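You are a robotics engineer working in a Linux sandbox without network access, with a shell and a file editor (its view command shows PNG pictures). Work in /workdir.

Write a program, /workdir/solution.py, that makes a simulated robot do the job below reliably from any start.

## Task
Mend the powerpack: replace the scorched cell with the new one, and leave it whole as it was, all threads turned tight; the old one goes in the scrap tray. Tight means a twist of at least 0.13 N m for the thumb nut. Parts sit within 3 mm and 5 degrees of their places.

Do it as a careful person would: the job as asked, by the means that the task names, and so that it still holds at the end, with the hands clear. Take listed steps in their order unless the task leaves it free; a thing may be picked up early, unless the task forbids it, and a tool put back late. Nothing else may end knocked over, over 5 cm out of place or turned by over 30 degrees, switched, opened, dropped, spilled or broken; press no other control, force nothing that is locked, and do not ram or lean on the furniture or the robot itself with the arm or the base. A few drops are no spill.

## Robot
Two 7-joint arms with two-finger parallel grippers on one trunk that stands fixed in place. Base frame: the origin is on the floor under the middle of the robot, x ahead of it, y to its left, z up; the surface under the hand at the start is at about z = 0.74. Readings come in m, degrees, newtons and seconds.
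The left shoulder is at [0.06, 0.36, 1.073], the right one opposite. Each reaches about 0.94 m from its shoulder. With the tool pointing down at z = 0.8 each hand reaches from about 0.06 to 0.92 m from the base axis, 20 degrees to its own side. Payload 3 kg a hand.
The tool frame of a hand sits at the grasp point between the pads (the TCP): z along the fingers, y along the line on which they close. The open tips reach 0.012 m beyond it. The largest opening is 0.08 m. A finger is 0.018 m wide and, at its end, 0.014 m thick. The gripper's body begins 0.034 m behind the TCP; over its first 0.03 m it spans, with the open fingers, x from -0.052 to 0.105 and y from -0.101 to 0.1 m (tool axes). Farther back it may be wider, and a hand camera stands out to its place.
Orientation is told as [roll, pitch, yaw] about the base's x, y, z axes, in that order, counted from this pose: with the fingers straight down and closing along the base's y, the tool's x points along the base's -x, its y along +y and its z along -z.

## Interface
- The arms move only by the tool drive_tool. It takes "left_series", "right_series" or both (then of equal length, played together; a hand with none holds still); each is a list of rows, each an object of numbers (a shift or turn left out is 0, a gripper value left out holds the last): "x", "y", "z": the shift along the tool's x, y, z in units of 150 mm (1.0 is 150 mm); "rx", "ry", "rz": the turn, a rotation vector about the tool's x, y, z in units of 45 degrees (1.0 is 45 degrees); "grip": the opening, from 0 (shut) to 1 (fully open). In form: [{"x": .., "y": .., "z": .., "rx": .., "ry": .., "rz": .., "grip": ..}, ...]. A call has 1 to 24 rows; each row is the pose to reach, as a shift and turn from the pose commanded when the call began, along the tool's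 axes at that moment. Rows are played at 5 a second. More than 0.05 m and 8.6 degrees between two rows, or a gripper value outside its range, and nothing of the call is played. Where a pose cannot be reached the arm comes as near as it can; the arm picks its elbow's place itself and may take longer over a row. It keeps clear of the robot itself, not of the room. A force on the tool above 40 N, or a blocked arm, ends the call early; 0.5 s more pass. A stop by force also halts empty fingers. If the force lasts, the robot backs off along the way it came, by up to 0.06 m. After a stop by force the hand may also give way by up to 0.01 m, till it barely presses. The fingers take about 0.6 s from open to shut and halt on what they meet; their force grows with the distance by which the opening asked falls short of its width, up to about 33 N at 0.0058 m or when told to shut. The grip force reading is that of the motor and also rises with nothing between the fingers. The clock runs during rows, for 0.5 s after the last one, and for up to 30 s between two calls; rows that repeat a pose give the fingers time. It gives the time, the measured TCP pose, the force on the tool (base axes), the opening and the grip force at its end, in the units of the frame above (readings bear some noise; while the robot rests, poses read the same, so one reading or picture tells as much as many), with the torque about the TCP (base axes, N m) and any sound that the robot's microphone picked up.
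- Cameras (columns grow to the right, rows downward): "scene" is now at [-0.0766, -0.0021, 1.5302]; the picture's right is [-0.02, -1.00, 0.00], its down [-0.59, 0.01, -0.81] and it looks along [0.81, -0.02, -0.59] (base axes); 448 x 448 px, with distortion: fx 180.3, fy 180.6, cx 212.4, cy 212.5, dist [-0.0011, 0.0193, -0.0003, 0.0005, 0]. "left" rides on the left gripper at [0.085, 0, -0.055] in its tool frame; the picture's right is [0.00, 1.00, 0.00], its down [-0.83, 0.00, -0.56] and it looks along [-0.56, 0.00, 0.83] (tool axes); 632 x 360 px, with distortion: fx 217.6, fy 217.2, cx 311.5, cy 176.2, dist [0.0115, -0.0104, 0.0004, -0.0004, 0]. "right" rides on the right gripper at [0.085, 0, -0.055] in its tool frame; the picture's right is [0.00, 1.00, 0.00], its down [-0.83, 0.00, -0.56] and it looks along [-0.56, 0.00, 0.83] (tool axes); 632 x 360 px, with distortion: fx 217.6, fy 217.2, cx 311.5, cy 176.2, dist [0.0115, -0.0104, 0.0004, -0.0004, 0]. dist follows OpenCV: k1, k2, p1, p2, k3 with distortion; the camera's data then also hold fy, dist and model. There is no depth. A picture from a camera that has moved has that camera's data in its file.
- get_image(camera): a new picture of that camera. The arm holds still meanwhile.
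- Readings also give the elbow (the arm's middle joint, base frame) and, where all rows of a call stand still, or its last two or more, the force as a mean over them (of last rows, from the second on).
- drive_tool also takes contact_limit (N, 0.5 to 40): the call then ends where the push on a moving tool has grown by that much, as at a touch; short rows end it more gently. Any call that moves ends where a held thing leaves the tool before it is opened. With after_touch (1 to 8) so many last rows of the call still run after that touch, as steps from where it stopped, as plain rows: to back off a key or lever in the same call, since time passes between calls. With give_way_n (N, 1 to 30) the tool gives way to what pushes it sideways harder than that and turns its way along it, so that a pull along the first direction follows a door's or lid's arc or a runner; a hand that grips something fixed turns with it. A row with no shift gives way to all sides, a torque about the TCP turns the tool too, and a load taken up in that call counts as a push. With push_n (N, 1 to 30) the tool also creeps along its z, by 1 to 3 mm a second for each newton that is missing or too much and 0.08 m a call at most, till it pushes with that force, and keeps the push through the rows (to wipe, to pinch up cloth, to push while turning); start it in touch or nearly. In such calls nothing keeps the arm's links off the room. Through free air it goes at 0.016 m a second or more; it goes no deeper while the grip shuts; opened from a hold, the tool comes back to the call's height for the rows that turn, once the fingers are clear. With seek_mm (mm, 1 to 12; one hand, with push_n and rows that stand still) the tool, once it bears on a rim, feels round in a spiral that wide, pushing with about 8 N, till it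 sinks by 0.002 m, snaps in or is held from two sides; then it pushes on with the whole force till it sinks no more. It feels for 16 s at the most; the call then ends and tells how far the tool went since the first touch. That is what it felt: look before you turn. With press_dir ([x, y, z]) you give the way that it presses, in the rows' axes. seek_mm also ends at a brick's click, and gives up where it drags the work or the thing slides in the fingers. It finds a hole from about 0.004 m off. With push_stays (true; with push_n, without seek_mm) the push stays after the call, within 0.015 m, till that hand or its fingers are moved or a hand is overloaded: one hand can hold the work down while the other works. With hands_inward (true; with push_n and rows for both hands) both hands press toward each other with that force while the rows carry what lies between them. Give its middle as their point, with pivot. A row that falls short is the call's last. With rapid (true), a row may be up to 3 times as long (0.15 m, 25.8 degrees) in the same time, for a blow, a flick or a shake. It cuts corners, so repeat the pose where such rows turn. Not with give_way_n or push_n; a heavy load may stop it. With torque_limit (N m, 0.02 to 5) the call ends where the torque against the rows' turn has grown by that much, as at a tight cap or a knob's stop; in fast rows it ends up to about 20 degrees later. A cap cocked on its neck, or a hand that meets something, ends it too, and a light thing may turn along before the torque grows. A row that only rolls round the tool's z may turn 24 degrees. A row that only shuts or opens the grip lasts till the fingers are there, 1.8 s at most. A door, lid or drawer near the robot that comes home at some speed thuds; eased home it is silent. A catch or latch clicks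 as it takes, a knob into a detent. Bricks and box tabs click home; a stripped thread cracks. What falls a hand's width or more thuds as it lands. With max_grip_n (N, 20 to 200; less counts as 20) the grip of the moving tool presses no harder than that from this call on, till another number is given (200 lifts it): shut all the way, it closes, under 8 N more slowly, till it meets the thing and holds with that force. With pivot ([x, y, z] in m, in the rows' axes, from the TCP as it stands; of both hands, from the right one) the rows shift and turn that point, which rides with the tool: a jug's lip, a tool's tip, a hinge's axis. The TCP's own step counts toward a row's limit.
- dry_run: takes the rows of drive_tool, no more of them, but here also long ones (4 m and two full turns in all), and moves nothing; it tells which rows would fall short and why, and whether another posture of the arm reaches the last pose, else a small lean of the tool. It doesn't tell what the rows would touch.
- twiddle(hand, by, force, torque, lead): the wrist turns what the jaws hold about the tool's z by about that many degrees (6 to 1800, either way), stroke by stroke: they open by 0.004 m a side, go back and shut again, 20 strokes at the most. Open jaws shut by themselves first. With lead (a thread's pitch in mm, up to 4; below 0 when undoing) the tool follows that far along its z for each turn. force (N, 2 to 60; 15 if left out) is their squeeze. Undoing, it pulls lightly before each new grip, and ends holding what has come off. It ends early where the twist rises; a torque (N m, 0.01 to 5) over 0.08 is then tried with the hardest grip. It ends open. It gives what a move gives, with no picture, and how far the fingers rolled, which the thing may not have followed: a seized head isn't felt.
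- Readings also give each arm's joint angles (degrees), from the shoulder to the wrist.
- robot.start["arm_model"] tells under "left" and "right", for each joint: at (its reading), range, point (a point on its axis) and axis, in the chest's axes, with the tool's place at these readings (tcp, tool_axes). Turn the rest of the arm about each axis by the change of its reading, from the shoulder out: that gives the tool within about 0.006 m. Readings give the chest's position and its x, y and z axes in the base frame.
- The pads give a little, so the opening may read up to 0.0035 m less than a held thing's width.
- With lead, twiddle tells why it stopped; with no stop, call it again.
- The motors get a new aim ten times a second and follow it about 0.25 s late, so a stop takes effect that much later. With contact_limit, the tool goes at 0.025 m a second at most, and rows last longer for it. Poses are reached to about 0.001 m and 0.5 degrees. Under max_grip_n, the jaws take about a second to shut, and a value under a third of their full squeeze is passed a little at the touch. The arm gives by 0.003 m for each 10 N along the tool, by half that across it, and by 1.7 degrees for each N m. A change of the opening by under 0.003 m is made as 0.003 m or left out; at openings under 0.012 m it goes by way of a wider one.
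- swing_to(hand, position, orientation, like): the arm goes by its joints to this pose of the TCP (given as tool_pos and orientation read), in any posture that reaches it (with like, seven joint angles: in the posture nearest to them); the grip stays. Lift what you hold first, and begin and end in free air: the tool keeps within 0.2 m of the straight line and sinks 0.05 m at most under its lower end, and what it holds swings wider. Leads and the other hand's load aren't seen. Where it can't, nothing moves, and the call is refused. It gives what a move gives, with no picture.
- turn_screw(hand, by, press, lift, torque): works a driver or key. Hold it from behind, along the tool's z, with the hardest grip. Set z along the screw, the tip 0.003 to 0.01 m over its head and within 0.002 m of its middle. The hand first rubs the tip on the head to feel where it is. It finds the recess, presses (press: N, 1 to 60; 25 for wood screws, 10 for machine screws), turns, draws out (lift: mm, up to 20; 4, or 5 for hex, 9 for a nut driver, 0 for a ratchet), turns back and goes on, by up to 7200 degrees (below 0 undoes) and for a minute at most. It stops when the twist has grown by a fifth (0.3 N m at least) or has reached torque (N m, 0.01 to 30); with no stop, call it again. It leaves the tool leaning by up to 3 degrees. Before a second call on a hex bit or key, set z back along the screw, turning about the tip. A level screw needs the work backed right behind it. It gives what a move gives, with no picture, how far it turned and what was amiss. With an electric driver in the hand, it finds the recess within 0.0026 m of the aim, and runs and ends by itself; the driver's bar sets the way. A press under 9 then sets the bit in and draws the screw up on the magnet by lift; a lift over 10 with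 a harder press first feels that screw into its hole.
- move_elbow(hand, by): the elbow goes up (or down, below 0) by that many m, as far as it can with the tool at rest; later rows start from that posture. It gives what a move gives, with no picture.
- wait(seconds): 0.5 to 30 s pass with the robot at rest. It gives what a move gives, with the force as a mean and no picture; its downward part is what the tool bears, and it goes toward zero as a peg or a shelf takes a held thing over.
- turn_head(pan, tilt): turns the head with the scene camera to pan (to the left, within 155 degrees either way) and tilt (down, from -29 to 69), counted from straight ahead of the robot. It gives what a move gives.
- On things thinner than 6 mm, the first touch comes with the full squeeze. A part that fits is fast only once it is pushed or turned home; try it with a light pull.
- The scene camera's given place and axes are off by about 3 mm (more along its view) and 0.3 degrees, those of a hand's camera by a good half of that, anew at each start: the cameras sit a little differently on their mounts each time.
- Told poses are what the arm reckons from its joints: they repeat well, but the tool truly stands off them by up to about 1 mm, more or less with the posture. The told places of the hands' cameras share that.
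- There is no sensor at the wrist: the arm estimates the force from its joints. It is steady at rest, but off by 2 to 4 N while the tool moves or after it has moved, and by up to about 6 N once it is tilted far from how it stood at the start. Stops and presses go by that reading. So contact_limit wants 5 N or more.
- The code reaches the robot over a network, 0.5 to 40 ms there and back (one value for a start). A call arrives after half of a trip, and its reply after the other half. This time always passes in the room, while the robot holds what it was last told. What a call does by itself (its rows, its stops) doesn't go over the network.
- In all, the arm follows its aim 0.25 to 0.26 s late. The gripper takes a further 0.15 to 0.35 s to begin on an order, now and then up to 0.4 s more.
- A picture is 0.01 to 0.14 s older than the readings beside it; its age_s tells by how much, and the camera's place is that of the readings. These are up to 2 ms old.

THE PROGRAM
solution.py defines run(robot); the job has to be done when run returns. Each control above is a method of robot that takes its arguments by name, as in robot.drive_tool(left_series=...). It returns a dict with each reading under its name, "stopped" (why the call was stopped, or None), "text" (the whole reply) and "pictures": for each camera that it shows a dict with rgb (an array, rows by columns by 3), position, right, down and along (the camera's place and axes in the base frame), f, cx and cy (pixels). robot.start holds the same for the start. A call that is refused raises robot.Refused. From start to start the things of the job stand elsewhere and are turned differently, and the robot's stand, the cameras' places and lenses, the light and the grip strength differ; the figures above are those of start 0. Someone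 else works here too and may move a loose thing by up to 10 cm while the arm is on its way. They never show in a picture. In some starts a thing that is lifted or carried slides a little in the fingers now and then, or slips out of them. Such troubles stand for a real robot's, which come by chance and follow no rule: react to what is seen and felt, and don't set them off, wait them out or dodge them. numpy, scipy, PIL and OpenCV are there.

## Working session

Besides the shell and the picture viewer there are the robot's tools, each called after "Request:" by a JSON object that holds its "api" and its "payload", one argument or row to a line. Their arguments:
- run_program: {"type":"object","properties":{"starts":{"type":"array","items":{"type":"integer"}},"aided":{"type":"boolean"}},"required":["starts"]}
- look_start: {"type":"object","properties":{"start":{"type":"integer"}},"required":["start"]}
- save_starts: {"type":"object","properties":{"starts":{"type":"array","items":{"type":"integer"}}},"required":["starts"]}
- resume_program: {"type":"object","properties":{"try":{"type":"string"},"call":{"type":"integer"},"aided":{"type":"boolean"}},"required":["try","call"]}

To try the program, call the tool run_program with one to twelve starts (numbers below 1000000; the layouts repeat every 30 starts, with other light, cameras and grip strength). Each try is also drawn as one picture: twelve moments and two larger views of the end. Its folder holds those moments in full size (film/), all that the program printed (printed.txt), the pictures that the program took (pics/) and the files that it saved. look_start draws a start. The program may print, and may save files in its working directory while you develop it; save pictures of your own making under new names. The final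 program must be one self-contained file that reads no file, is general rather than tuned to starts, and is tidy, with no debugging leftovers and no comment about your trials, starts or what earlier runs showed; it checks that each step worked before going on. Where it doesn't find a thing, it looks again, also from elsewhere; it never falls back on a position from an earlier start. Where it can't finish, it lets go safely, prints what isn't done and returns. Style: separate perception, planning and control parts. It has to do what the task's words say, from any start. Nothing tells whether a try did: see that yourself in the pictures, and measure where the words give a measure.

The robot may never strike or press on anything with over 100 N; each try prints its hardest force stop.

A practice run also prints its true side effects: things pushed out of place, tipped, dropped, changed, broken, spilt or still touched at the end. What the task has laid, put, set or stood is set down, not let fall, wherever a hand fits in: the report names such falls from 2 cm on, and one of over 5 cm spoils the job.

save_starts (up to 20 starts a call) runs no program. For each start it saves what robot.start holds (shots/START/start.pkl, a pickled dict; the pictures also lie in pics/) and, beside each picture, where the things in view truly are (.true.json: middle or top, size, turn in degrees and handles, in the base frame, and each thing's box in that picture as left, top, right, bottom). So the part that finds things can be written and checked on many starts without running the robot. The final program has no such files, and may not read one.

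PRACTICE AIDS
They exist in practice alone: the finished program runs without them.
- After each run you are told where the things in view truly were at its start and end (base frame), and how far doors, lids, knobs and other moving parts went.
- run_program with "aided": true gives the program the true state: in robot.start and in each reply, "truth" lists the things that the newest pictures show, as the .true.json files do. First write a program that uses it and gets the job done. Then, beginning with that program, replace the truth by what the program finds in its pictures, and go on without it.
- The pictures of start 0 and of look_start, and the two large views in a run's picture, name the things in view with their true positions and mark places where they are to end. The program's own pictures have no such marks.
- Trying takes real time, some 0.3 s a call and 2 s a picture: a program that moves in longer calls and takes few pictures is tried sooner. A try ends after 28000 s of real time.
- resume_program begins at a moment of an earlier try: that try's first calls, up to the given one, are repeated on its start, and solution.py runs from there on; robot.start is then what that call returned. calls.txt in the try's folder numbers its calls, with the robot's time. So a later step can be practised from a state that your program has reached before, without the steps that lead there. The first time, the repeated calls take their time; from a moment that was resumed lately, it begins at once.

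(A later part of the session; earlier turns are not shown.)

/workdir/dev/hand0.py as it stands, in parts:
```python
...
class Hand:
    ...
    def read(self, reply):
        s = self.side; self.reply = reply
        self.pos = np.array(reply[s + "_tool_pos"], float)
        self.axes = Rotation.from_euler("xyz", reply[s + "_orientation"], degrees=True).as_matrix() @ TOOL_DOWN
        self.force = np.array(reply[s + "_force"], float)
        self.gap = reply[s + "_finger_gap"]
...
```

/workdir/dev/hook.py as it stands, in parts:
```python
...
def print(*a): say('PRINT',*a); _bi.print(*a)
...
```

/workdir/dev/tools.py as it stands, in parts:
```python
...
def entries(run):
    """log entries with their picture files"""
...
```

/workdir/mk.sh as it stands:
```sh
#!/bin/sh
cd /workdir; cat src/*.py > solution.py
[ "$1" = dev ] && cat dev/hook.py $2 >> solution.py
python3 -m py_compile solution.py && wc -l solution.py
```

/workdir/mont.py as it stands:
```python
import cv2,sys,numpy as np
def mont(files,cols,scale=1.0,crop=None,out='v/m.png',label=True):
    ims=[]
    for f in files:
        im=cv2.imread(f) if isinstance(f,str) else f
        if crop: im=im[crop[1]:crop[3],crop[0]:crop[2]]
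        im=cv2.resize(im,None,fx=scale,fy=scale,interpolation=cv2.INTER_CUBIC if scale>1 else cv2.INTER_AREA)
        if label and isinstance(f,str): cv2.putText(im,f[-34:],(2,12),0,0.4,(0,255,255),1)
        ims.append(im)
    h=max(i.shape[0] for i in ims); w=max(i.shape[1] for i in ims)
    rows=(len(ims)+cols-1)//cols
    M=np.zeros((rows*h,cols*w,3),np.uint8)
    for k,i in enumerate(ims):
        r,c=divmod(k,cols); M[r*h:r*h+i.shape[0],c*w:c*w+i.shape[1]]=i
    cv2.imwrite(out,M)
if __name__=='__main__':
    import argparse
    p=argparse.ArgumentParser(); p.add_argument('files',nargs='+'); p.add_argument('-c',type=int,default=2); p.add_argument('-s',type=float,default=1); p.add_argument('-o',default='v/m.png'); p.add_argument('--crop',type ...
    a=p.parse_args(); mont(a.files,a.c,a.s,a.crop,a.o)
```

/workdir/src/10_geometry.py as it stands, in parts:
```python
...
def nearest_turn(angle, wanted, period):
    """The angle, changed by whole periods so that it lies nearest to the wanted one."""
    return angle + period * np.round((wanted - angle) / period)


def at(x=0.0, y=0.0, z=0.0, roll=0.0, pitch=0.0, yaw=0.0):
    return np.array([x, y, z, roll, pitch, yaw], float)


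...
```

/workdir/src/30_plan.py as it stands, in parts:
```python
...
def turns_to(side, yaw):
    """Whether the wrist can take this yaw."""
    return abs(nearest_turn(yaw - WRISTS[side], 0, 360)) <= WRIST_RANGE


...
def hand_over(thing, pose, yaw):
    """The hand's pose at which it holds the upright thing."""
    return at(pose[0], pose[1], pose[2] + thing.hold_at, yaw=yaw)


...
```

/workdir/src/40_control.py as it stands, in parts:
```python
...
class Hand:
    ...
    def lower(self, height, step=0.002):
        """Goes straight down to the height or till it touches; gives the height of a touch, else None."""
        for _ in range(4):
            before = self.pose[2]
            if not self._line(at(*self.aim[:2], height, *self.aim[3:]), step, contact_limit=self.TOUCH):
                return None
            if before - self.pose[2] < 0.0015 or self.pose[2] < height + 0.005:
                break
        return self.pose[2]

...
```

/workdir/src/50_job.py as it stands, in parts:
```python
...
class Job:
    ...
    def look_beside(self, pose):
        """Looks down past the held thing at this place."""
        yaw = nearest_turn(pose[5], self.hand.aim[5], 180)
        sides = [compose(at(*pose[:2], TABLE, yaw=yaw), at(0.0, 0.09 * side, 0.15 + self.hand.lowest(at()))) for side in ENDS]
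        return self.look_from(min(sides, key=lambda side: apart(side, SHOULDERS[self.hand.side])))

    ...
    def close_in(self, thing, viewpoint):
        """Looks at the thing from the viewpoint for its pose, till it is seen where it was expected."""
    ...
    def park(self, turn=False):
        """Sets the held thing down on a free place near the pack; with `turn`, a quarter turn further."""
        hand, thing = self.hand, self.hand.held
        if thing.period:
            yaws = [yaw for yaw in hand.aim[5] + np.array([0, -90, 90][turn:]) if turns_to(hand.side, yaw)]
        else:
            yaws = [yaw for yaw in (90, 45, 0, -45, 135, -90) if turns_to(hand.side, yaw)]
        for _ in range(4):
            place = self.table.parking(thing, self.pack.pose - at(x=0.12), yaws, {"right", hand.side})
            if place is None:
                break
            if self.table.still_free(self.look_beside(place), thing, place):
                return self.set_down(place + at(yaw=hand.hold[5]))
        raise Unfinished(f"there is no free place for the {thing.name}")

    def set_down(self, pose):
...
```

```bash
cd /workdir && python3 - <<'EOF'
p='src/40_control.py'; s=open(p).read()
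s=s.replace("            if before - self.pose[2] < 0.0015 or self.pose[2] < height + 0.005:\n","            if before - self.pose[2] < 0.0015:\n")
open(p,'w').write(s)
p='src/50_job.py'; s=open(p).read()
s=s.replace("        yaw = nearest_turn(pose[5], self.hand.aim[5], 180)\n","        yaw = pose[5] if turns_to(self.hand.side, pose[5]) else pose[5] + 180\n")
s=s.replace('''                return self.set_down(place + at(yaw=hand.hold[5]))
''','''                self.set_down(place + at(yaw=hand.hold[5]))
                return self.close_in(thing, lambda: hand_over(thing, thing.pose, hand.aim[5]) + at(z=0.09))
''')
open(p,'w').write(s)
EOF
./mk.sh dev
```

```text
1366 solution.py
```

Request:
{"api": "run_program", "payload": {
  "starts": [1,3,7,12],
  "aided": true
}}

```text
start 1: the program ran to its end; ended at 1528 s after 837 calls; force stops 0; side effects: none; picture: runs/023_start1/film.png
truly, at the start (base frame, m): cell frame middle [0.563, -0.045, 0.81], turned -90.0 degrees; contact lid middle [0.563, -0.045, 0.822], turned -90.0 degrees; battery cell middle [0.563, -0.011, 0.781], turned -90.0 degrees; battery cell middle [0.563, -0.034, 0.781], turned -90.0 degrees; new cell middle [0.443, 0.103, 0.773], turned 100.0 degrees; battery cell middle [0.563, -0.079, 0.781], turned -90.0 degrees; thumb nut middle [0.563, 0.018, 0.836], turned -90.0 degrees; thumb nut middle [0.563, -0.108, 0.836], turned -90.0 degrees; scorched cell middle [0.563, -0.056, 0.781], turned -90.0 degrees; scrap tray top [0.585, -0.195, 0.744], turned -90.0 degrees; swab tube middle [0.47, -0.294, 0.785], turned -90.0 degrees; lens fluid bottle middle [0.48, -0.347, 0.774], turned -90.0 degrees; red lens brush middle [0.38, -0.312, 0.788], turned -90.0 degrees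; air blower middle [0.385, -0.377, 0.798], turned -90.0 degrees; putty pot middle [0.475, -0.417, 0.769], turned -90.0 degrees; cleaning caddy middle [0.483, -0.372, 0.752], turned -90.0 degrees
truly, at the end (base frame, m): cell frame middle [0.566, -0.046, 0.813], turned -94.0 degrees; contact lid middle [0.566, -0.047, 0.825], turned -94.0 degrees; battery cell middle [0.568, -0.013, 0.781], turned -93.0 degrees; battery cell middle [0.567, -0.035, 0.781], turned -93.0 degrees; new cell middle [0.565, -0.058, 0.781], turned 98.0 degrees; battery cell middle [0.564, -0.08, 0.781], turned -94.0 degrees; thumb nut middle [0.449, -0.043, 0.746], turned 105.0 degrees; thumb nut middle [0.562, -0.109, 0.836], turned -78.0 degrees; scorched cell middle [0.586, -0.192, 0.777], turned -90.0 degrees; scrap tray top [0.585, -0.195, 0.744], turned -90.0 degrees; screen spray middle [0.39, -0.444, 0.795], turned -90.0 degrees; air blower middle [0.385, -0.377, 0.798], turned -90.0 degrees; putty pot middle [0.475, -0.417, 0.769], turned -90.0 degrees; red lens brush middle [0.38, -0.312, 0.788], turned -90.0 degrees; lens fluid bottle middle [0.48, -0.347, 0.774], turned -90.0 degrees; swab tube middle [0.47, -0.294, 0.785], turned -90.0 degrees
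While trying to screw the second thumb nut on: the thumb nut does not go into its place.
While trying to screw the second thumb nut on: the thumb nut does not go into its place.
While trying to screw the second thumb nut on: the thumb nut has left the fingers.
While trying to screw the second thumb nut on: the thumb nut has left the fingers.
While trying to screw the second thumb nut on: the thumb nut does not go into its place.
While trying to see how the work stands: the thumb nut has left the fingers.
While trying to screw the second thumb nut on: the thumb nut does not go into its place.
Stopped: too many tries to screw the second thumb nut on.
Not done: screw the second thumb nut on; tighten the second thumb nut; tighten the first thumb nut; see that the scorched cell is still in the tray.

start 3: the program ran to its end; ended at 1690 s after 954 calls; force stops 0; side effects: none; picture: runs/023_start3/film.png
truly, at the start (base frame, m): cell frame middle [0.513, 0.055, 0.81], turned -90.0 degrees; contact lid middle [0.513, 0.055, 0.822], turned -90.0 degrees; new cell middle [0.463, 0.266, 0.773], turned 59.0 degrees; thumb nut middle [0.513, 0.118, 0.836], turned -90.0 degrees; thumb nut middle [0.513, -0.008, 0.836], turned -90.0 degrees; scrap tray top [0.468, -0.091, 0.744], turned 11.0 degrees; swab tube middle [0.42, -0.194, 0.785], turned -90.0 degrees; teal keycap middle [0.543, 0.388, 0.745], turned -83.0 degrees; scrap tray middle [0.468, -0.091, 0.752], turned 11.0 degrees; grey keycap middle [0.543, 0.34, 0.745], turned -90.0 degrees; teal keycap middle [0.596, 0.388, 0.745], turned -83.0 degrees; orange keycap middle [0.596, 0.34, 0.745], turned -97.0 degrees; orange keycap middle [0.543, 0.292, 0.745], turned -90.0 degrees;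 lens fluid bottle middle [0.43, -0.247, 0.774], turned -90.0 degrees; grey keycap middle [0.596, 0.292, 0.745], turned -97.0 degrees; cleaning caddy middle [0.433, -0.272, 0.752], turned -90.0 degrees
truly, at the end (base frame, m): cell frame middle [0.513, 0.051, 0.813], turned -91.0 degrees; contact lid middle [0.513, 0.05, 0.825], turned -91.0 degrees; battery cell middle [0.514, 0.085, 0.781], turned -90.0 degrees; battery cell middle [0.513, 0.062, 0.781], turned -91.0 degrees; new cell middle [0.513, 0.04, 0.781], turned 58.0 degrees; battery cell middle [0.513, 0.017, 0.781], turned -91.0 degrees; thumb nut middle [0.397, 0.052, 0.746], turned -61.0 degrees; thumb nut middle [0.512, -0.012, 0.835], turned -115.0 degrees; scorched cell middle [0.468, -0.088, 0.777], turned -90.0 degrees; scrap tray top [0.468, -0.091, 0.744], turned 11.0 degrees; screen spray middle [0.34, -0.344, 0.795], turned -90.0 degrees; putty pot middle [0.425, -0.317, 0.769], turned -90.0 degrees; air blower middle [0.335, -0.277, 0.798], turned -90.0 degrees; keypad base middle [0.545, 0.54, 0.755], turned -90.0 degrees; lens fluid bottle middle [0.43, -0.247, 0.774], turned -90.0 degrees; red lens brush middle [0.33, -0.212, 0.788], turned -90.0 degrees
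While trying to screw the second thumb nut on: the thumb nut does not go into its place.
While trying to screw the second thumb nut on: the thumb nut does not go into its place.
While trying to screw the second thumb nut on: the thumb nut does not go into its place.
While trying to screw the second thumb nut on: the pack is no longer where it was.
While trying to screw the second thumb nut on: the thumb nut does not go into its place.
While trying to screw the second thumb nut on: the thumb nut does not go into its place.
Stopped: too many tries to screw the second thumb nut on.
Not done: screw the second thumb nut on; tighten the second thumb nut; tighten the first thumb nut; see that the scorched cell is still in the tray.

start 7: the program ran to its end; ended at 1769 s after 1027 calls; force stops 0; side effects: none; picture: runs/023_start7/film.png
truly, at the start (base frame, m): cell frame middle [0.613, 0.005, 0.81], turned -90.0 degrees; contact lid middle [0.613, 0.005, 0.822], turned -90.0 degrees; battery cell middle [0.613, 0.039, 0.781], turned -90.0 degrees; battery cell middle [0.613, 0.016, 0.781], turned -90.0 degrees; new cell middle [0.723, 0.049, 0.773], turned -110.0 degrees; battery cell middle [0.613, -0.029, 0.781], turned -90.0 degrees; thumb nut middle [0.613, 0.068, 0.836], turned -90.0 degrees; thumb nut middle [0.613, -0.058, 0.836], turned -90.0 degrees; scorched cell middle [0.613, -0.006, 0.781], turned -90.0 degrees; scrap tray top [0.635, -0.145, 0.744], turned -90.0 degrees; swab tube middle [0.52, -0.244, 0.785], turned -90.0 degrees; lens fluid bottle middle [0.53, -0.297, 0.774], turned -90.0 degrees; scrap tray middle [0.635, -0.145, 0.752], turned -90.0 degrees; cleaning caddy middle [0.533, -0.322, 0.752], turned -90.0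 degrees; red lens brush middle [0.43, -0.262, 0.788], turned -90.0 degrees; putty pot middle [0.525, -0.367, 0.769], turned -90.0 degrees
truly, at the end (base frame, m): cell frame middle [0.607, 0.006, 0.813], turned -92.0 degrees; contact lid middle [0.607, 0.005, 0.825], turned -92.0 degrees; battery cell middle [0.609, 0.039, 0.781], turned -92.0 degrees; battery cell middle [0.608, 0.017, 0.781], turned -92.0 degrees; new cell middle [0.607, -0.006, 0.781], turned 29.0 degrees; battery cell middle [0.606, -0.028, 0.781], turned -92.0 degrees; thumb nut middle [0.492, 0.009, 0.746], turned -40.0 degrees; thumb nut middle [0.605, -0.058, 0.836], turned -76.0 degrees; scorched cell middle [0.636, -0.142, 0.777], turned -90.0 degrees; scrap tray top [0.635, -0.145, 0.744], turned -90.0 degrees; screen spray middle [0.44, -0.394, 0.795], turned -90.0 degrees; air blower middle [0.435, -0.327, 0.798], turned -90.0 degrees; putty pot middle [0.525, -0.367, 0.769], turned -90.0 degrees; red lens brush middle [0.43, -0.262, 0.788], turned -90.0 degrees; lens fluid bottle middle [0.53, -0.297, 0.774], turned -90.0 degrees; swab tube middle [0.52, -0.244, 0.785], turned -90.0 degrees
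While trying to take the lid off: the lid has left the fingers.
While trying to put the lid back: the lid has left the fingers.
While trying to screw the second thumb nut on: the thumb nut does not go into its place.
While trying to screw the second thumb nut on: the thumb nut does not go into its place.
While trying to screw the second thumb nut on: the thumb nut does not go into its place.
While trying to see how the work stands: the thumb nut has left the fingers.
While trying to screw the second thumb nut on: the thumb nut does not go into its place.
While trying to screw the second thumb nut on: the thumb nut has left the fingers.
While trying to screw the second thumb nut on: the thumb nut does not go into its place.
Stopped: too many tries to screw the second thumb nut on.
Not done: screw the second thumb nut on; tighten the second thumb nut; tighten the first thumb nut; see that the scorched cell is still in the tray.

start 12: the program ran to its end; ended at 1321 s after 605 calls; force stops 0; side effects: none; picture: runs/023_start12/film.png
truly, at the start (base frame, m): cell frame middle [0.563, -0.045, 0.81], turned -90.0 degrees; contact lid middle [0.563, -0.045, 0.822], turned -90.0 degrees; battery cell middle [0.563, -0.011, 0.781], turned -90.0 degrees; battery cell middle [0.563, -0.034, 0.781], turned -90.0 degrees; new cell middle [0.555, 0.188, 0.773], turned 158.0 degrees; battery cell middle [0.563, -0.079, 0.781], turned -90.0 degrees; thumb nut middle [0.563, 0.018, 0.836], turned -90.0 degrees; thumb nut middle [0.563, -0.108, 0.836], turned -90.0 degrees; scorched cell middle [0.563, -0.056, 0.781], turned -90.0 degrees; scrap tray top [0.656, -0.09, 0.744], turned -8.0 degrees; swab tube middle [0.47, -0.294, 0.785], turned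 -90.0 degrees; red lens brush middle [0.38, -0.312, 0.788], turned -90.0 degrees; lens fluid bottle middle [0.48, -0.347, 0.774], turned -90.0 degrees; air blower middle [0.385, -0.377, 0.798], turned -90.0 degrees; cleaning caddy middle [0.483, -0.372, 0.752], turned -90.0 degrees; putty pot middle [0.475, -0.417, 0.769], turned -90.0 degrees
truly, at the end (base frame, m): cell frame middle [0.477, 0.064, 0.744], turned -89.0 degrees; contact lid middle [0.372, -0.063, 0.747], turned -89.0 degrees; battery cell middle [0.561, -0.014, 0.781], turned -90.0 degrees; battery cell middle [0.561, -0.036, 0.781], turned -88.0 degrees; new cell middle [0.561, -0.059, 0.781], turned 160.0 degrees; battery cell middle [0.562, -0.082, 0.781], turned -89.0 degrees; thumb nut middle [0.449, -0.096, 0.746], turned -132.0 degrees; thumb nut middle [0.44, -0.043, 0.746], turned -131.0 degrees; scorched cell middle [0.656, -0.089, 0.777], turned -90.0 degrees; scrap tray top [0.656, -0.09, 0.744], turned -8.0 degrees; screen spray middle [0.39, -0.444, 0.795], turned -90.0 degrees; air blower middle [0.385, -0.377, 0.798], turned -90.0 degrees; putty pot middle [0.475, -0.417, 0.769], turned -90.0 degrees; red lens brush middle [0.38, -0.312, 0.788], turned -90.0 degrees; lens fluid bottle middle [0.48, -0.347, 0.774], turned -90.0 degrees; swab tube middle [0.47, -0.294, 0.785], turned -90.0 degrees
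While trying to put the new cell in: the new cell does not go into its place.
While trying to put the frame back: the frame is not seen in one place.
While trying to put the frame back: the frame is not seen in one place.
While trying to put the frame back: the frame is not seen in one place.
While trying to put the frame back: the frame is not seen in one place.
While trying to put the frame back: the frame is not seen in one place.
While trying to put the frame back: the frame is not seen in one place.
Stopped: too many tries to put the frame back.
Not done: put the frame back; put the lid back; screw the first thumb nut on; screw the second thumb nut on; tighten the second thumb nut; tighten the first thumb nut; see that the scorched cell is still in the tray.
```

```bash
cd /workdir; cut -c1-230 runs/023_start1/trace.txt | head -150
```

```text
  38.5   #14 pack [562.3 -44.3 740.0 | 0.0 0.0 89.6] lid {-1: 1.3, 1: 0.4} true [0.563, -0.045, 0.79] yaw -90.0 tilt 0
  58.0   mount [-0.2 0.5 0.9 | -0.1 0.1 -0.1] seat [0.0 0.0 75.0 | 0.0 -0.0 -0.0]
  60.6   #30 pack [562.8 -45.2 740.0 | 0.0 0.0 89.7] lid {-1: 0.8, 1: 0.5} true [0.563, -0.045, 0.79] yaw -90.0 tilt 0
  60.6 #30 remove_nut -1
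 134.8   #36 twiddle -1080 0.21 -> -880.0 [0.5618, -0.1101, 0.8462] [0.4, 0.0, -109.3] None
 209.4   #39 twiddle -1080 0.21 -> -900.0 [0.5612, -0.1094, 0.848] [-0.1, 0.3, -109.3] None
 254.7   #42 twiddle -1080 0.21 -> -540.0 [0.5613, -0.1103, 0.8548] [0.0, 0.0, -109.0] it has come off its thread and is still held
 255.9   #43 take 0.0198 [0.1 0.0 -13.5 | 0.0 -0.0 0.0]
 266.7 #48 set_down [444.0 -48.0 740.0 | 0.0 0.0 0.0]
 270.1   #51 hold same [0.1 0.0 -13.5 | 0.0 -0.0 0.0] centre [443.8 -48.4 786.2] true [0.444, -0.048, 0.785] yaw -176.0 tilt 0
 275.3   #54 touch 5.1 over 749.5 [444.0 -48.5 754.6 | -0.2 0.1 0.0]
 279.5   #58 sight thumb nut True [444.3 -48.5 740.0 | 0.0 0.0 0.0] true [0.444, -0.048, 0.746] yaw -176.0 tilt 0
 283.3   #62 pack [562.5 -47.0 740.0 | 0.0 0.0 89.4] lid {1: 0.2} true [0.562, -0.047, 0.79] yaw -91.0 tilt 0
 283.3 #62 remove_nut 1
 359.3   #69 twiddle -1080 0.21 -> -890.0 [0.5598, 0.016, 0.8459] [0.6, 0.0, -100.2] None
 434.6   #72 twiddle -1080 0.21 -> -900.0 [0.5611, 0.0175, 0.8488] [0.6, 0.2, -99.4] None
 481.3   #75 twiddle -1080 0.21 -> -540.0 [0.5613, 0.0168, 0.855] [0.5, 0.4, -99.4] it has come off its thread and is still held
 482.6   #76 take 0.0198 [0.1 0.0 -13.4 | 0.0 -0.0 0.0]
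 492.1 #81 set_down [392.0 -52.0 740.0 | 0.0 0.0 45.0]
 495.5   #84 hold SLID [-0.7 -0.3 -14.0 | 0.1 1.0 0.0] centre [392.2 -52.9 786.1] true [0.392, -0.052, 0.785] yaw -135.0 tilt 0
 500.3   #87 touch 5.3 over 750.0 [392.2 -51.4 755.3 | -0.2 -0.8 44.9]
 504.3   #91 sight thumb nut True [392.8 -51.2 740.0 | 0.0 0.0 0.0] true [0.392, -0.051, 0.746] yaw -135.0 tilt 0
 508.6   #95 pack [562.3 -45.6 740.0 | 0.0 0.0 90.5] lid {} true [0.562, -0.046, 0.79] yaw -89.0 tilt 0
 508.6 #95 remove_lid
 518.2   #100 take 0.0434 [-0.3 0.0 -13.0 | 0.0 -0.1 0.0]
 524.8 #104 set_down [400.0 20.0 740.0 | 0.0 0.0 0.6]
 528.2   #107 hold SLID [-0.3 -0.4 -12.9 | 0.1 0.3 0.1] centre [400.5  19.8 787.3] true [0.4, 0.02, 0.787] yaw -179.0 tilt 0
 532.5   #110 touch 13.3 over 748.9 [400.6 20.7 762.2 | -0.1 -0.1 0.3]
 536.7   #114 sight lid True [400.1 20.4 749.0 | 0.0 0.0 0.4] true [0.4, 0.021, 0.756] yaw -179.0 tilt 0
 540.8   #118 pack [561.7 -45.8 740.0 | 0.0 0.0 90.4] oxoo {} true [0.562, -0.046, 0.79] yaw -89.0 tilt 0
 540.8 #118 scrap_old
 551.6   #125 take 0.017 [-0.1 0.0 -63.8 | 0.0 -0.3 0.0]
 557.2   #129 sight scrap tray True [584.8 -192.6 740.0 | 0.0 0.0 0.1] true [0.585, -0.195, 0.752] yaw -90.0 tilt 0
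 557.2 #129 set_down [584.8 -192.6 744.0 | 0.0 0.0 90.0]
 559.2   #131 hold same [-0.1 0.0 -63.8 | 0.0 -0.3 0.0] centre [ 586.  -192.3  817.4] true [0.586, -0.192, 0.818] yaw -89.0 tilt 1
 564.5   #134 touch 4.0 over 803.8 [585.6 -192.0 807.8 | -0.1 0.2 89.9]
 569.0   #138 sight scorched cell True [586.3 -190.8 740.0 | 0.0 0.0 0.0] true [0.586, -0.192, 0.777] yaw -90.0 tilt 0
 570.2   #140 sight scrap tray True [585.0 -192.0 740.0 | 0.0 0.0 -1.1] true [0.585, -0.195, 0.752] yaw -90.0 tilt 0
 574.5   #143 pack [561.6 -45.9 740.0 | 0.0 0.0 90.5] o-oo {} true [0.562, -0.046, 0.79] yaw -89.0 tilt 0
 574.5 #143 insert_new
 574.5 #143 pick_up new cell None
 579.2   #146 sight new cell True [443.6 103.0 740.0 | 0.0 0.0 0.0] true [0.443, 0.103, 0.773] yaw 100.0 tilt 0
 586.5   #152 take 0.017 [-0.2 0.0 -63.7 | 0.0 -0.1 0.0]
 587.9 #153 seat [-11.3 0.0 8.0 | 0.0 0.0 0.0] 0.036 0.008
 594.7   #159 hold same [-0.2 0.0 -63.7 | 0.0 -0.1 0.0] centre [560.9 -56.7 898.1] true [0.561, -0.056, 0.898] yaw 101.0 tilt 0
 603.8   #164 touch 4.1 over 807.7 [561.9 -57.0 811.8 | -0.1 0.0 90.7]
 610.6   #169 pack [561.6 -45.9 740.0 | 0.0 0.0 90.7] oooo {} true [0.562, -0.046, 0.79] yaw -89.0 tilt 0
 610.6 #169 replace_frame
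 610.6 #169 pick_up lid [0.0 0.0 75.0 | 0.0 -0.0 -0.0]
 614.1   #172 sight lid True [400.4 20.4 749.0 | 0.0 0.0 0.4] true [0.4, 0.021, 0.756] yaw -179.0 tilt 0
 619.9   #176 take 0.0434 [-0.5 0.0 -13.7 | 0.0 -0.1 0.0]
 624.7 #180 seat [0.0 0.0 75.0 | 0.0 -0.0 -0.0] 0.108 0.003
 631.0   #185 hold SLID [-0.4 -0.4 -13.2 | 0.1 0.1 -0.1] centre [561.8 -45.8 873. ] true [0.562, -0.046, 0.873] yaw -89.0 tilt 0
 640.0   #190 touch 3.5 over 824.2 [561.4 -45.3 827.7 | 0.0 0.1 90.8]
 645.4   frame shows False
 648.2   #197 pack [561.4 -46.2 740.0 | 0.0 0.0 90.5] lid {} true [0.562, -0.046, 0.79] yaw -89.0 tilt 0
 648.2 #197 remove_lid
 660.5   #204 take 0.0434 [0.1 0.0 -13.7 | 0.0 -0.1 0.0]
 666.9   not free [412.0 20.0 740.0 | 0.0 0.0 0.5]
 669.0 #210 set_down [420.0 -120.0 740.0 | 0.0 0.0 0.5]
 672.4   #213 hold SLID [0.1 -0.4 -13.8 | 0.2 0.1 0.2] centre [ 420.1 -119.8  786.4] true [0.42, -0.119, 0.786] yaw -179.0 tilt 0
 677.7   #216 touch 4.9 over 749.8 [419.5 -118.9 754.7 | -0.1 0.0 0.3]
 681.7   #220 sight lid True [416.6 -119.0 740.0 | 0.0 0.0 0.4] true [0.42, -0.119, 0.747] yaw -179.0 tilt 0
 685.9   #224 pack [561.3 -45.8 740.0 | 0.0 0.0 90.7] oooo {} true [0.562, -0.046, 0.79] yaw -89.0 tilt 0
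 685.9 #224 search frame
 694.2   #228 sight frame True [400.5 21.3 740.0 | 0.0 0.0 0.4] true [0.4, 0.021, 0.744] yaw -179.0 tilt 0
 694.2 #228 replace_frame
 694.2 #228 pick_up frame [0.0 0.0 66.0 | 0.0 0.0 0.0]
 702.6   #232 sight frame True [400.5 20.5 740.0 | 0.0 0.0 0.4] true [0.4, 0.021, 0.744] yaw -179.0 tilt 0
 708.5   #236 take 0.0335 [-0.4 0.0 -13.3 | 0.0 -0.1 0.0]
 709.8 #237 seat [0.0 0.0 66.0 | 0.0 0.0 0.0] 0.099 0.003
 717.9   #243 hold SLID [-0.3 -0.5 -12.5 | -0.0 -0.2 -0.2] centre [561.8 -46.  870.5] true [0.561, -0.046, 0.87] yaw -89.0 tilt 0
 726.8   #248 touch 4.7 over 814.5 [561.5 -44.9 819.2 | -0.1 0.1 90.9]
 733.4   #253 pack [562.0 -46.2 740.0 | 0.0 0.0 90.4] frame {} true [0.562, -0.046, 0.79] yaw -89.0 tilt 0
 733.4 #253 replace_lid
 733.4 #253 pick_up lid [0.0 0.0 75.0 | 0.0 -0.0 -0.0]
 737.5   #256 sight lid True [416.9 -118.9 740.0 | 0.0 0.0 0.4] true [0.42, -0.119, 0.747] yaw -179.0 tilt 0
 743.5   #260 take 0.0434 [0.1 0.0 -13.5 | 0.0 0.1 0.0]
 744.8 #261 seat [0.0 0.0 75.0 | 0.0 -0.0 -0.0] 0.099 0.003
 752.8   #267 hold SLID [2.9 -0.4 -12.8 | 0.1 0.3 -0.1] centre [562.4 -43.5 873. ] true [0.562, -0.044, 0.872] yaw -89.0 tilt 0
 760.8   #272 touch 4.4 over 823.8 [562.3 -49.2 828.2 | -0.1 -0.2 90.4]
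 766.2   frame shows True
 768.8   #279 pack [562.3 -46.5 740.0 | 0.0 0.0 89.8] lid {} true [0.562, -0.046, 0.79] yaw -89.0 tilt 0
 768.8 #279 replace_nut -1
 768.8 #279 pick_up thumb nut None
 772.9   #282 sight thumb nut True [444.4 -48.2 740.0 | 0.0 0.0 0.0] true [0.444, -0.048, 0.746] yaw -176.0 tilt 0
 780.5   #288 take 0.0198 [-0.6 0.0 -13.1 | 0.0 0.0 0.0]
 781.8 #289 seat [-63.0 0.0 95.0 | 0.0 0.0 0.0] 0.099 0.002
 789.0   #295 hold SLID [-1.2 -0.3 -11.3 | 0.1 -4.9 0.0] centre [ 561.8 -111.1  873.3] true [0.561, -0.11, 0.872] yaw -115.0 tilt 0
 792.7   #298 touch 5.6 over 842.1 [562.5 -107.5 847.7 | -0.2 5.0 89.8]
 860.2   #300 twiddle 1440 0.12 -> 1100.0 [0.556, -0.1104, 0.8498] [0.9, -4.3, -111.2] None
 924.3   #303 twiddle 1440 0.12 -> 900.0 [0.5559, -0.1125, 0.8488] [0.0, -0.3, -112.5] None
 976.3   #306 twiddle 1440 0.12 -> 447.0 [0.5619, -0.1096, 0.8488] [-0.7, -0.1, -3.9] the twist at the wrist rose to the torque asked for
 980.0   #310 pack [566.6 -47.2 740.0 | 0.0 0.0 85.2] lid {-1: 0.0} true [0.565, -0.047, 0.79] yaw -93.0 tilt 0
 980.0 #310 replace_nut 1
 980.0 #310 pick_up thumb nut None
 985.6   #313 sight thumb nut True [392.5 -50.6 740.0 | 0.0 0.0 0.0] true [0.392, -0.051, 0.746] yaw -135.0 tilt 0
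 993.0   #319 take 0.0195 [0.4 0.0 -13.9 | 0.0 0.1 0.0]
 994.4 #320 seat [63.0 0.0 95.0 | 0.0 0.0 0.0] 0.099 0.002
1000.8   #326 hold SLID [-0.3 -0.3 -11.6 | 0.1 -5.5 0.0] centre [572.   14.5 873.7] true [0.572, 0.015, 0.872] yaw -140.0 tilt 0
1004.6   #329 touch 10.1 over 842.6 [572.3 17.2 852.7 | -0.1 5.6 85.1]
1005.5   #331 hold same [-0.3 -0.3 -11.6 | 0.1 -5.5 0.0] centre [572.5  15.8 848.9] true [0.572, 0.016, 0.847] yaw -140.0 tilt 6
1009.8   #335 touch 10.1 over 842.6 [572.0 18.5 852.7 | -0.1 5.7 85.1]
1010.8   #337 hold same [-0.3 -0.3 -11.6 | 0.1 -5.5 0.0] centre [572.2  17.  848.8] true [0.572, 0.017, 0.847] yaw -140.0 tilt 6
1016.3   #342 touch 10.1 over 842.6 [570.7 17.5 852.7 | -0.1 5.1 85.1]
1017.2   #344 hold same [-0.3 -0.3 -11.6 | 0.1 -5.5 0.0] centre [571.1  16.1 848.9] true [0.571, 0.017, 0.847] yaw -140.0 tilt 6
1022.8   #349 touch 10.4 over 842.6 [570.7 17.2 853.0 | -0.1 5.6 85.2]
1023.7   #351 hold same [-0.3 -0.3 -11.6 | 0.1 -5.5 0.0] centre [571.1  15.5 848.7] true [0.571, 0.016, 0.847] yaw -140.0 tilt 6
1028.0   #355 touch 10.5 over 842.6 [571.8 16.0 853.1 | -0.1 5.6 85.2]
1028.9   #357 hold same [-0.3 -0.3 -11.6 | 0.1 -5.5 0.0] centre [572.1  14.5 848.8] true [0.572, 0.015, 0.847] yaw -140.0 tilt 6
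1034.5   #362 touch 10.3 over 842.6 [573.1 16.2 852.9 | -0.1 5.6 85.2]
1035.4   #364 hold same [-0.3 -0.3 -11.6 | 0.1 -5.5 0.0] centre [573.3  14.7 848.8] true [0.573, 0.015, 0.847] yaw -140.0 tilt 6
1041.1   #369 touch 10.1 over 842.6 [573.7 17.4 852.7 | -0.1 5.6 85.2]
1042.0   #371 hold same [-0.3 -0.3 -11.6 | 0.1 -5.5 0.0] centre [573.1  15.4 849. ] true [0.573, 0.016, 0.847] yaw -140.0 tilt 6
1047.5   #376 touch 9.9 over 842.6 [571.9 19.6 852.5 | -0.3 5.6 85.3]
1048.4   #378 hold same [-0.3 -0.3 -11.6 | 0.1 -5.5 0.0] centre [571.8  18.1 848.7] true [0.572, 0.018, 0.847] yaw -140.0 tilt 6
1054.1   #383 touch 9.8 over 842.6 [569.6 19.5 852.4 | -0.3 5.6 85.2]
1055.0   #385 hold same [-0.3 -0.3 -11.6 | 0.1 -5.5 0.0] centre [570.3  18.2 849.4] true [0.57, 0.018, 0.848] yaw -140.0 tilt 6
1058.8   #388 touch 6.8 over 842.6 [568.7 17.3 849.4 | 0.2 5.1 84.8]
1059.7   #390 hold same [-0.3 -0.3 -11.6 | 0.1 -5.5 0.0] centre [568.8  15.8 849. ] true [0.568, 0.016, 0.848] yaw -141.0 tilt 5
1062.0   #392 touch 10.5 over 842.6 [569.0 14.8 853.1 | -0.3 5.6 85.3]
1063.0   #394 hold same [-0.3 -0.3 -11.6 | 0.1 -5.5 0.0] centre [569.4  13.4 848.9] true [0.569, 0.014, 0.847] yaw -140.0 tilt 6
1068.6   #399 touch 10.5 over 842.6 [571.2 14.3 853.1 | 0.2 5.6 85.4]
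1069.5   #401 hold same [-0.3 -0.3 -11.6 | 0.1 -5.5 0.0] centre [571.3  12.7 848.9] true [0.571, 0.013, 0.847] yaw -140.0 tilt 6
1075.1   #406 touch 10.4 over 842.6 [573.8 15.2 853.0 | -0.3 5.6 85.3]
1076.0   #408 hold same [-0.3 -0.3 -11.6 | 0.1 -5.5 0.0] centre [574.   12.7 848.7] true [0.574, 0.013, 0.847] yaw -140.0 tilt 6
1081.6   #413 touch 10.2 over 842.6 [574.0 16.6 852.8 | -0.3 5.6 84.8]
1082.5   #415 hold same [-0.3 -0.3 -11.6 | 0.1 -5.5 0.0] centre [574.3  15.1 849. ] true [0.574, 0.015, 0.847] yaw -141.0 tilt 6
1086.8   #419 touch 10.0 over 842.6 [574.7 19.7 852.6 | 0.2 5.6 85.4]
1087.8 PRINT While trying to screw the second thumb nut on: the thumb nut does not go into its place.
1092.1 #423 set_down [448.0 -44.0 740.0 | 0.0 0.0 0.0]
1095.5   #426 hold same [-0.3 -0.3 -11.6 | 0.1 -5.5 0.0] centre [448.2 -43.8 786.2] true [0.449, -0.043, 0.784] yaw 134.0 tilt 6
1100.4   #429 touch 6.4 over 747.6 [449.7 -43.5 754.0 | -0.1 5.4 -0.3]
1105.1   #433 sight thumb nut True [448.3 -43.7 740.0 | 0.0 0.0 0.0] true [0.448, -0.043, 0.746] yaw 134.0 tilt 0
1108.9   #437 pack [566.8 -47.1 740.0 | 0.0 0.0 85.0] lid {-1: 0.1} true [0.565, -0.047, 0.79] yaw -93.0 tilt 0
1108.9 #437 replace_nut 1
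1108.9 #437 pick_up thumb nut None
1113.3   #440 sight thumb nut True [448.8 -43.4 740.0 | 0.0 0.0 0.0] true [0.448, -0.043, 0.746] yaw 134.0 tilt 0
1118.8   #444 take 0.0195 [-0.5 0.0 -13.3 | 0.0 -0.1 0.0]
1120.1 #445 seat [63.0 0.0 95.0 | 0.0 0.0 0.0] 0.099 0.002
1127.4   #451 hold SLID [-1.0 -0.3 -11.2 | 0.1 -5.6 0.0] centre [572.2  14.5 874.3] true [0.572, 0.015, 0.872] yaw -170.0 tilt 0
1131.1   #454 touch 10.2 over 842.1 [572.9 17.9 852.3 | -0.3 5.7 85.0]
1132.0   #456 hold same [-1.0 -0.3 -11.2 | 0.1 -5.6 0.0] centre [572.7  16.  849.2] true [0.572, 0.016, 0.847] yaw -170.0 tilt 6
1137.6   #461 touch 10.2 over 842.1 [572.9 18.8 852.3 | 0.0 5.4 85.0]
1138.5   #463 hold same [-1.0 -0.3 -11.2 | 0.1 -5.6 0.0] centre [573.   16.9 848.9] true [0.573, 0.017, 0.847] yaw -170.0 tilt 5
1143.2   #467 touch 10.3 over 842.1 [571.3 18.7 852.4 | 0.0 5.9 85.0]
1144.1   #469 hold same [-1.0 -0.3 -11.2 | 0.1 -5.6 0.0] centre [571.3  16.6 849.1] true [0.571, 0.017, 0.847] yaw -170.0 tilt 6
1147.6   #472 touch 10.4 over 842.1 [570.3 17.5 852.5 | -0.2 5.4 84.9]
1148.5   #474 hold same [-1.0 -0.3 -11.2 | 0.1 -5.6 0.0] centre [570.7  15.2 849.1] true [0.57, 0.016, 0.847] yaw -171.0 tilt 5
1150.7   #476 touch 10.7 over 842.1 [572.2 16.0 852.8 | -0.2 5.4 84.9]
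```

```bash
cd /workdir/dev && cat > tr.py <<'EOF'
import json,sys
log=json.load(open('/workdir/runs/%s/log.json'%sys.argv[1])); a,b=int(sys.argv[2]),int(sys.argv[3]); names=sys.argv[4:] or ['lid','frame','nut','base']
for l in log:
    if a<=l['n']<=b: print(l['n'],l['by'][:3],[round(x*1e3,1) for x in l['pose'][:3]],'; '.join('%s %s y%s t%s %s'%(t['name'].split()[-1],t.get('centre'),t.get('yaw'),t.get('tilt'),t.get('foot_top_z')) for t in l['truth'] or [] if any(n in t['name'] for n in names)))
EOF
python3 tr.py 023_start1 279 313; ls ../runs/023_start1/pics | awk -F_ '$1>315 && $1<380' | tr '\n' ' '; python3 - <<'EOF'
import sys; sys.path.insert(0,'/workdir/dev')
from tools import *
E=entries('023_start1'); f={l['n']:l['file'] for l in E}
print([f[n] for n in (179,194,276,310,326) if n in f]); 
mont([f[n] for n in (179,194,276,310,326,267) if n in f],2,s=1.3,out='/workdir/v/a.png')
EOF
```

```text
279 ['_look2', 'look', 'look_from'] [572.4, -46.3, 919.1] frame [0.562, -0.046, 0.81] y-89.0 t0 [0.806, 0.815]; lid [0.562, -0.047, 0.822] y-89.0 t0 [0.815, 0.83]; nut [0.392, -0.051, 0.746] y-135.0 t0 [0.74, 0.753]; nut [0.444, -0.048, 0.746] y-176.0 t0 [0.74, 0.753]; base [0.562, -0.046, 0.79] y-89.0 t0 [0.74, 0.839]
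282 ['_look2', 'look', 'look_from'] [443.8, -48.6, 813.7] frame [0.562, -0.046, 0.81] y-89.0 t0 [0.806, 0.815]; lid [0.562, -0.047, 0.822] y-89.0 t0 [0.815, 0.83]; nut [0.392, -0.051, 0.746] y-135.0 t0 [0.74, 0.753]; nut [0.444, -0.048, 0.746] y-176.0 t0 [0.74, 0.753]; base [0.562, -0.046, 0.79] y-89.0 t0 [0.74, 0.839]
292 ['_look2', 'look', 'look_from'] [472.4, -46.9, 903.2] frame [0.562, -0.046, 0.81] y-89.0 t0 [0.806, 0.815]; lid [0.562, -0.047, 0.822] y-89.0 t0 [0.815, 0.83]; nut [0.392, -0.051, 0.746] y-135.0 t0 [0.74, 0.753]; nut [0.472, -0.048, 0.897] y-116.0 t0 [0.89, 0.903]; base [0.562, -0.046, 0.79] y-89.0 t0 [0.74, 0.839]
295 ['_look2', 'check_hold', 'seat'] [561.4, -109.3, 878.1] frame [0.562, -0.046, 0.81] y-89.0 t0 [0.806, 0.815]; lid [0.562, -0.047, 0.822] y-89.0 t0 [0.815, 0.83]; nut [0.392, -0.051, 0.746] y-135.0 t0 [0.74, 0.753]; nut [0.561, -0.11, 0.872] y-115.0 t0 [0.865, 0.878]; base [0.562, -0.046, 0.79] y-89.0 t0 [0.74, 0.839]
310 ['_look2', 'look', 'look_from'] [572.3, -46.7, 919.4] frame [0.565, -0.046, 0.813] y-93.0 t3 [0.804, 0.821]; lid [0.565, -0.047, 0.825] y-93.0 t3 [0.813, 0.836]; nut [0.392, -0.051, 0.746] y-135.0 t0 [0.74, 0.753]; nut [0.562, -0.11, 0.836] y-77.0 t0 [0.829, 0.842]; base [0.565, -0.047, 0.79] y-93.0 t0 [0.74, 0.839]
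313 ['_look2', 'look', 'look_from'] [392.2, -51.6, 813.6] frame [0.565, -0.046, 0.813] y-93.0 t3 [0.804, 0.821]; lid [0.565, -0.047, 0.825] y-93.0 t3 [0.813, 0.836]; nut [0.392, -0.051, 0.746] y-135.0 t0 [0.74, 0.753]; nut [0.562, -0.11, 0.836] y-77.0 t0 [0.829, 0.842]; base [0.565, -0.047, 0.79] y-93.0 t0 [0.74, 0.839]
316_right.json 316_right.png 319_right.json 319_right.png 337_right.json 337_right.png 340_right.json 340_right.png 350_right.json 350_right.png 353_right.json 353_right.png 358_right.json 358_right.png 364_right.json 364_right.png 371_right.json 371_right.png 378_right.json 378_right.png ['/workdir/runs/023_start1/pics/214_right.png', '/workdir/runs/023_start1/pics/299_right.png', '/workdir/runs/023_start1/pics/337_right.png', '/workdir/runs/023_start1/pics/353_right.png']Traceback (most recent call last):
  File "<stdin>", line 5, in <module>
TypeError: mont() got an unexpected keyword argument 's'
```

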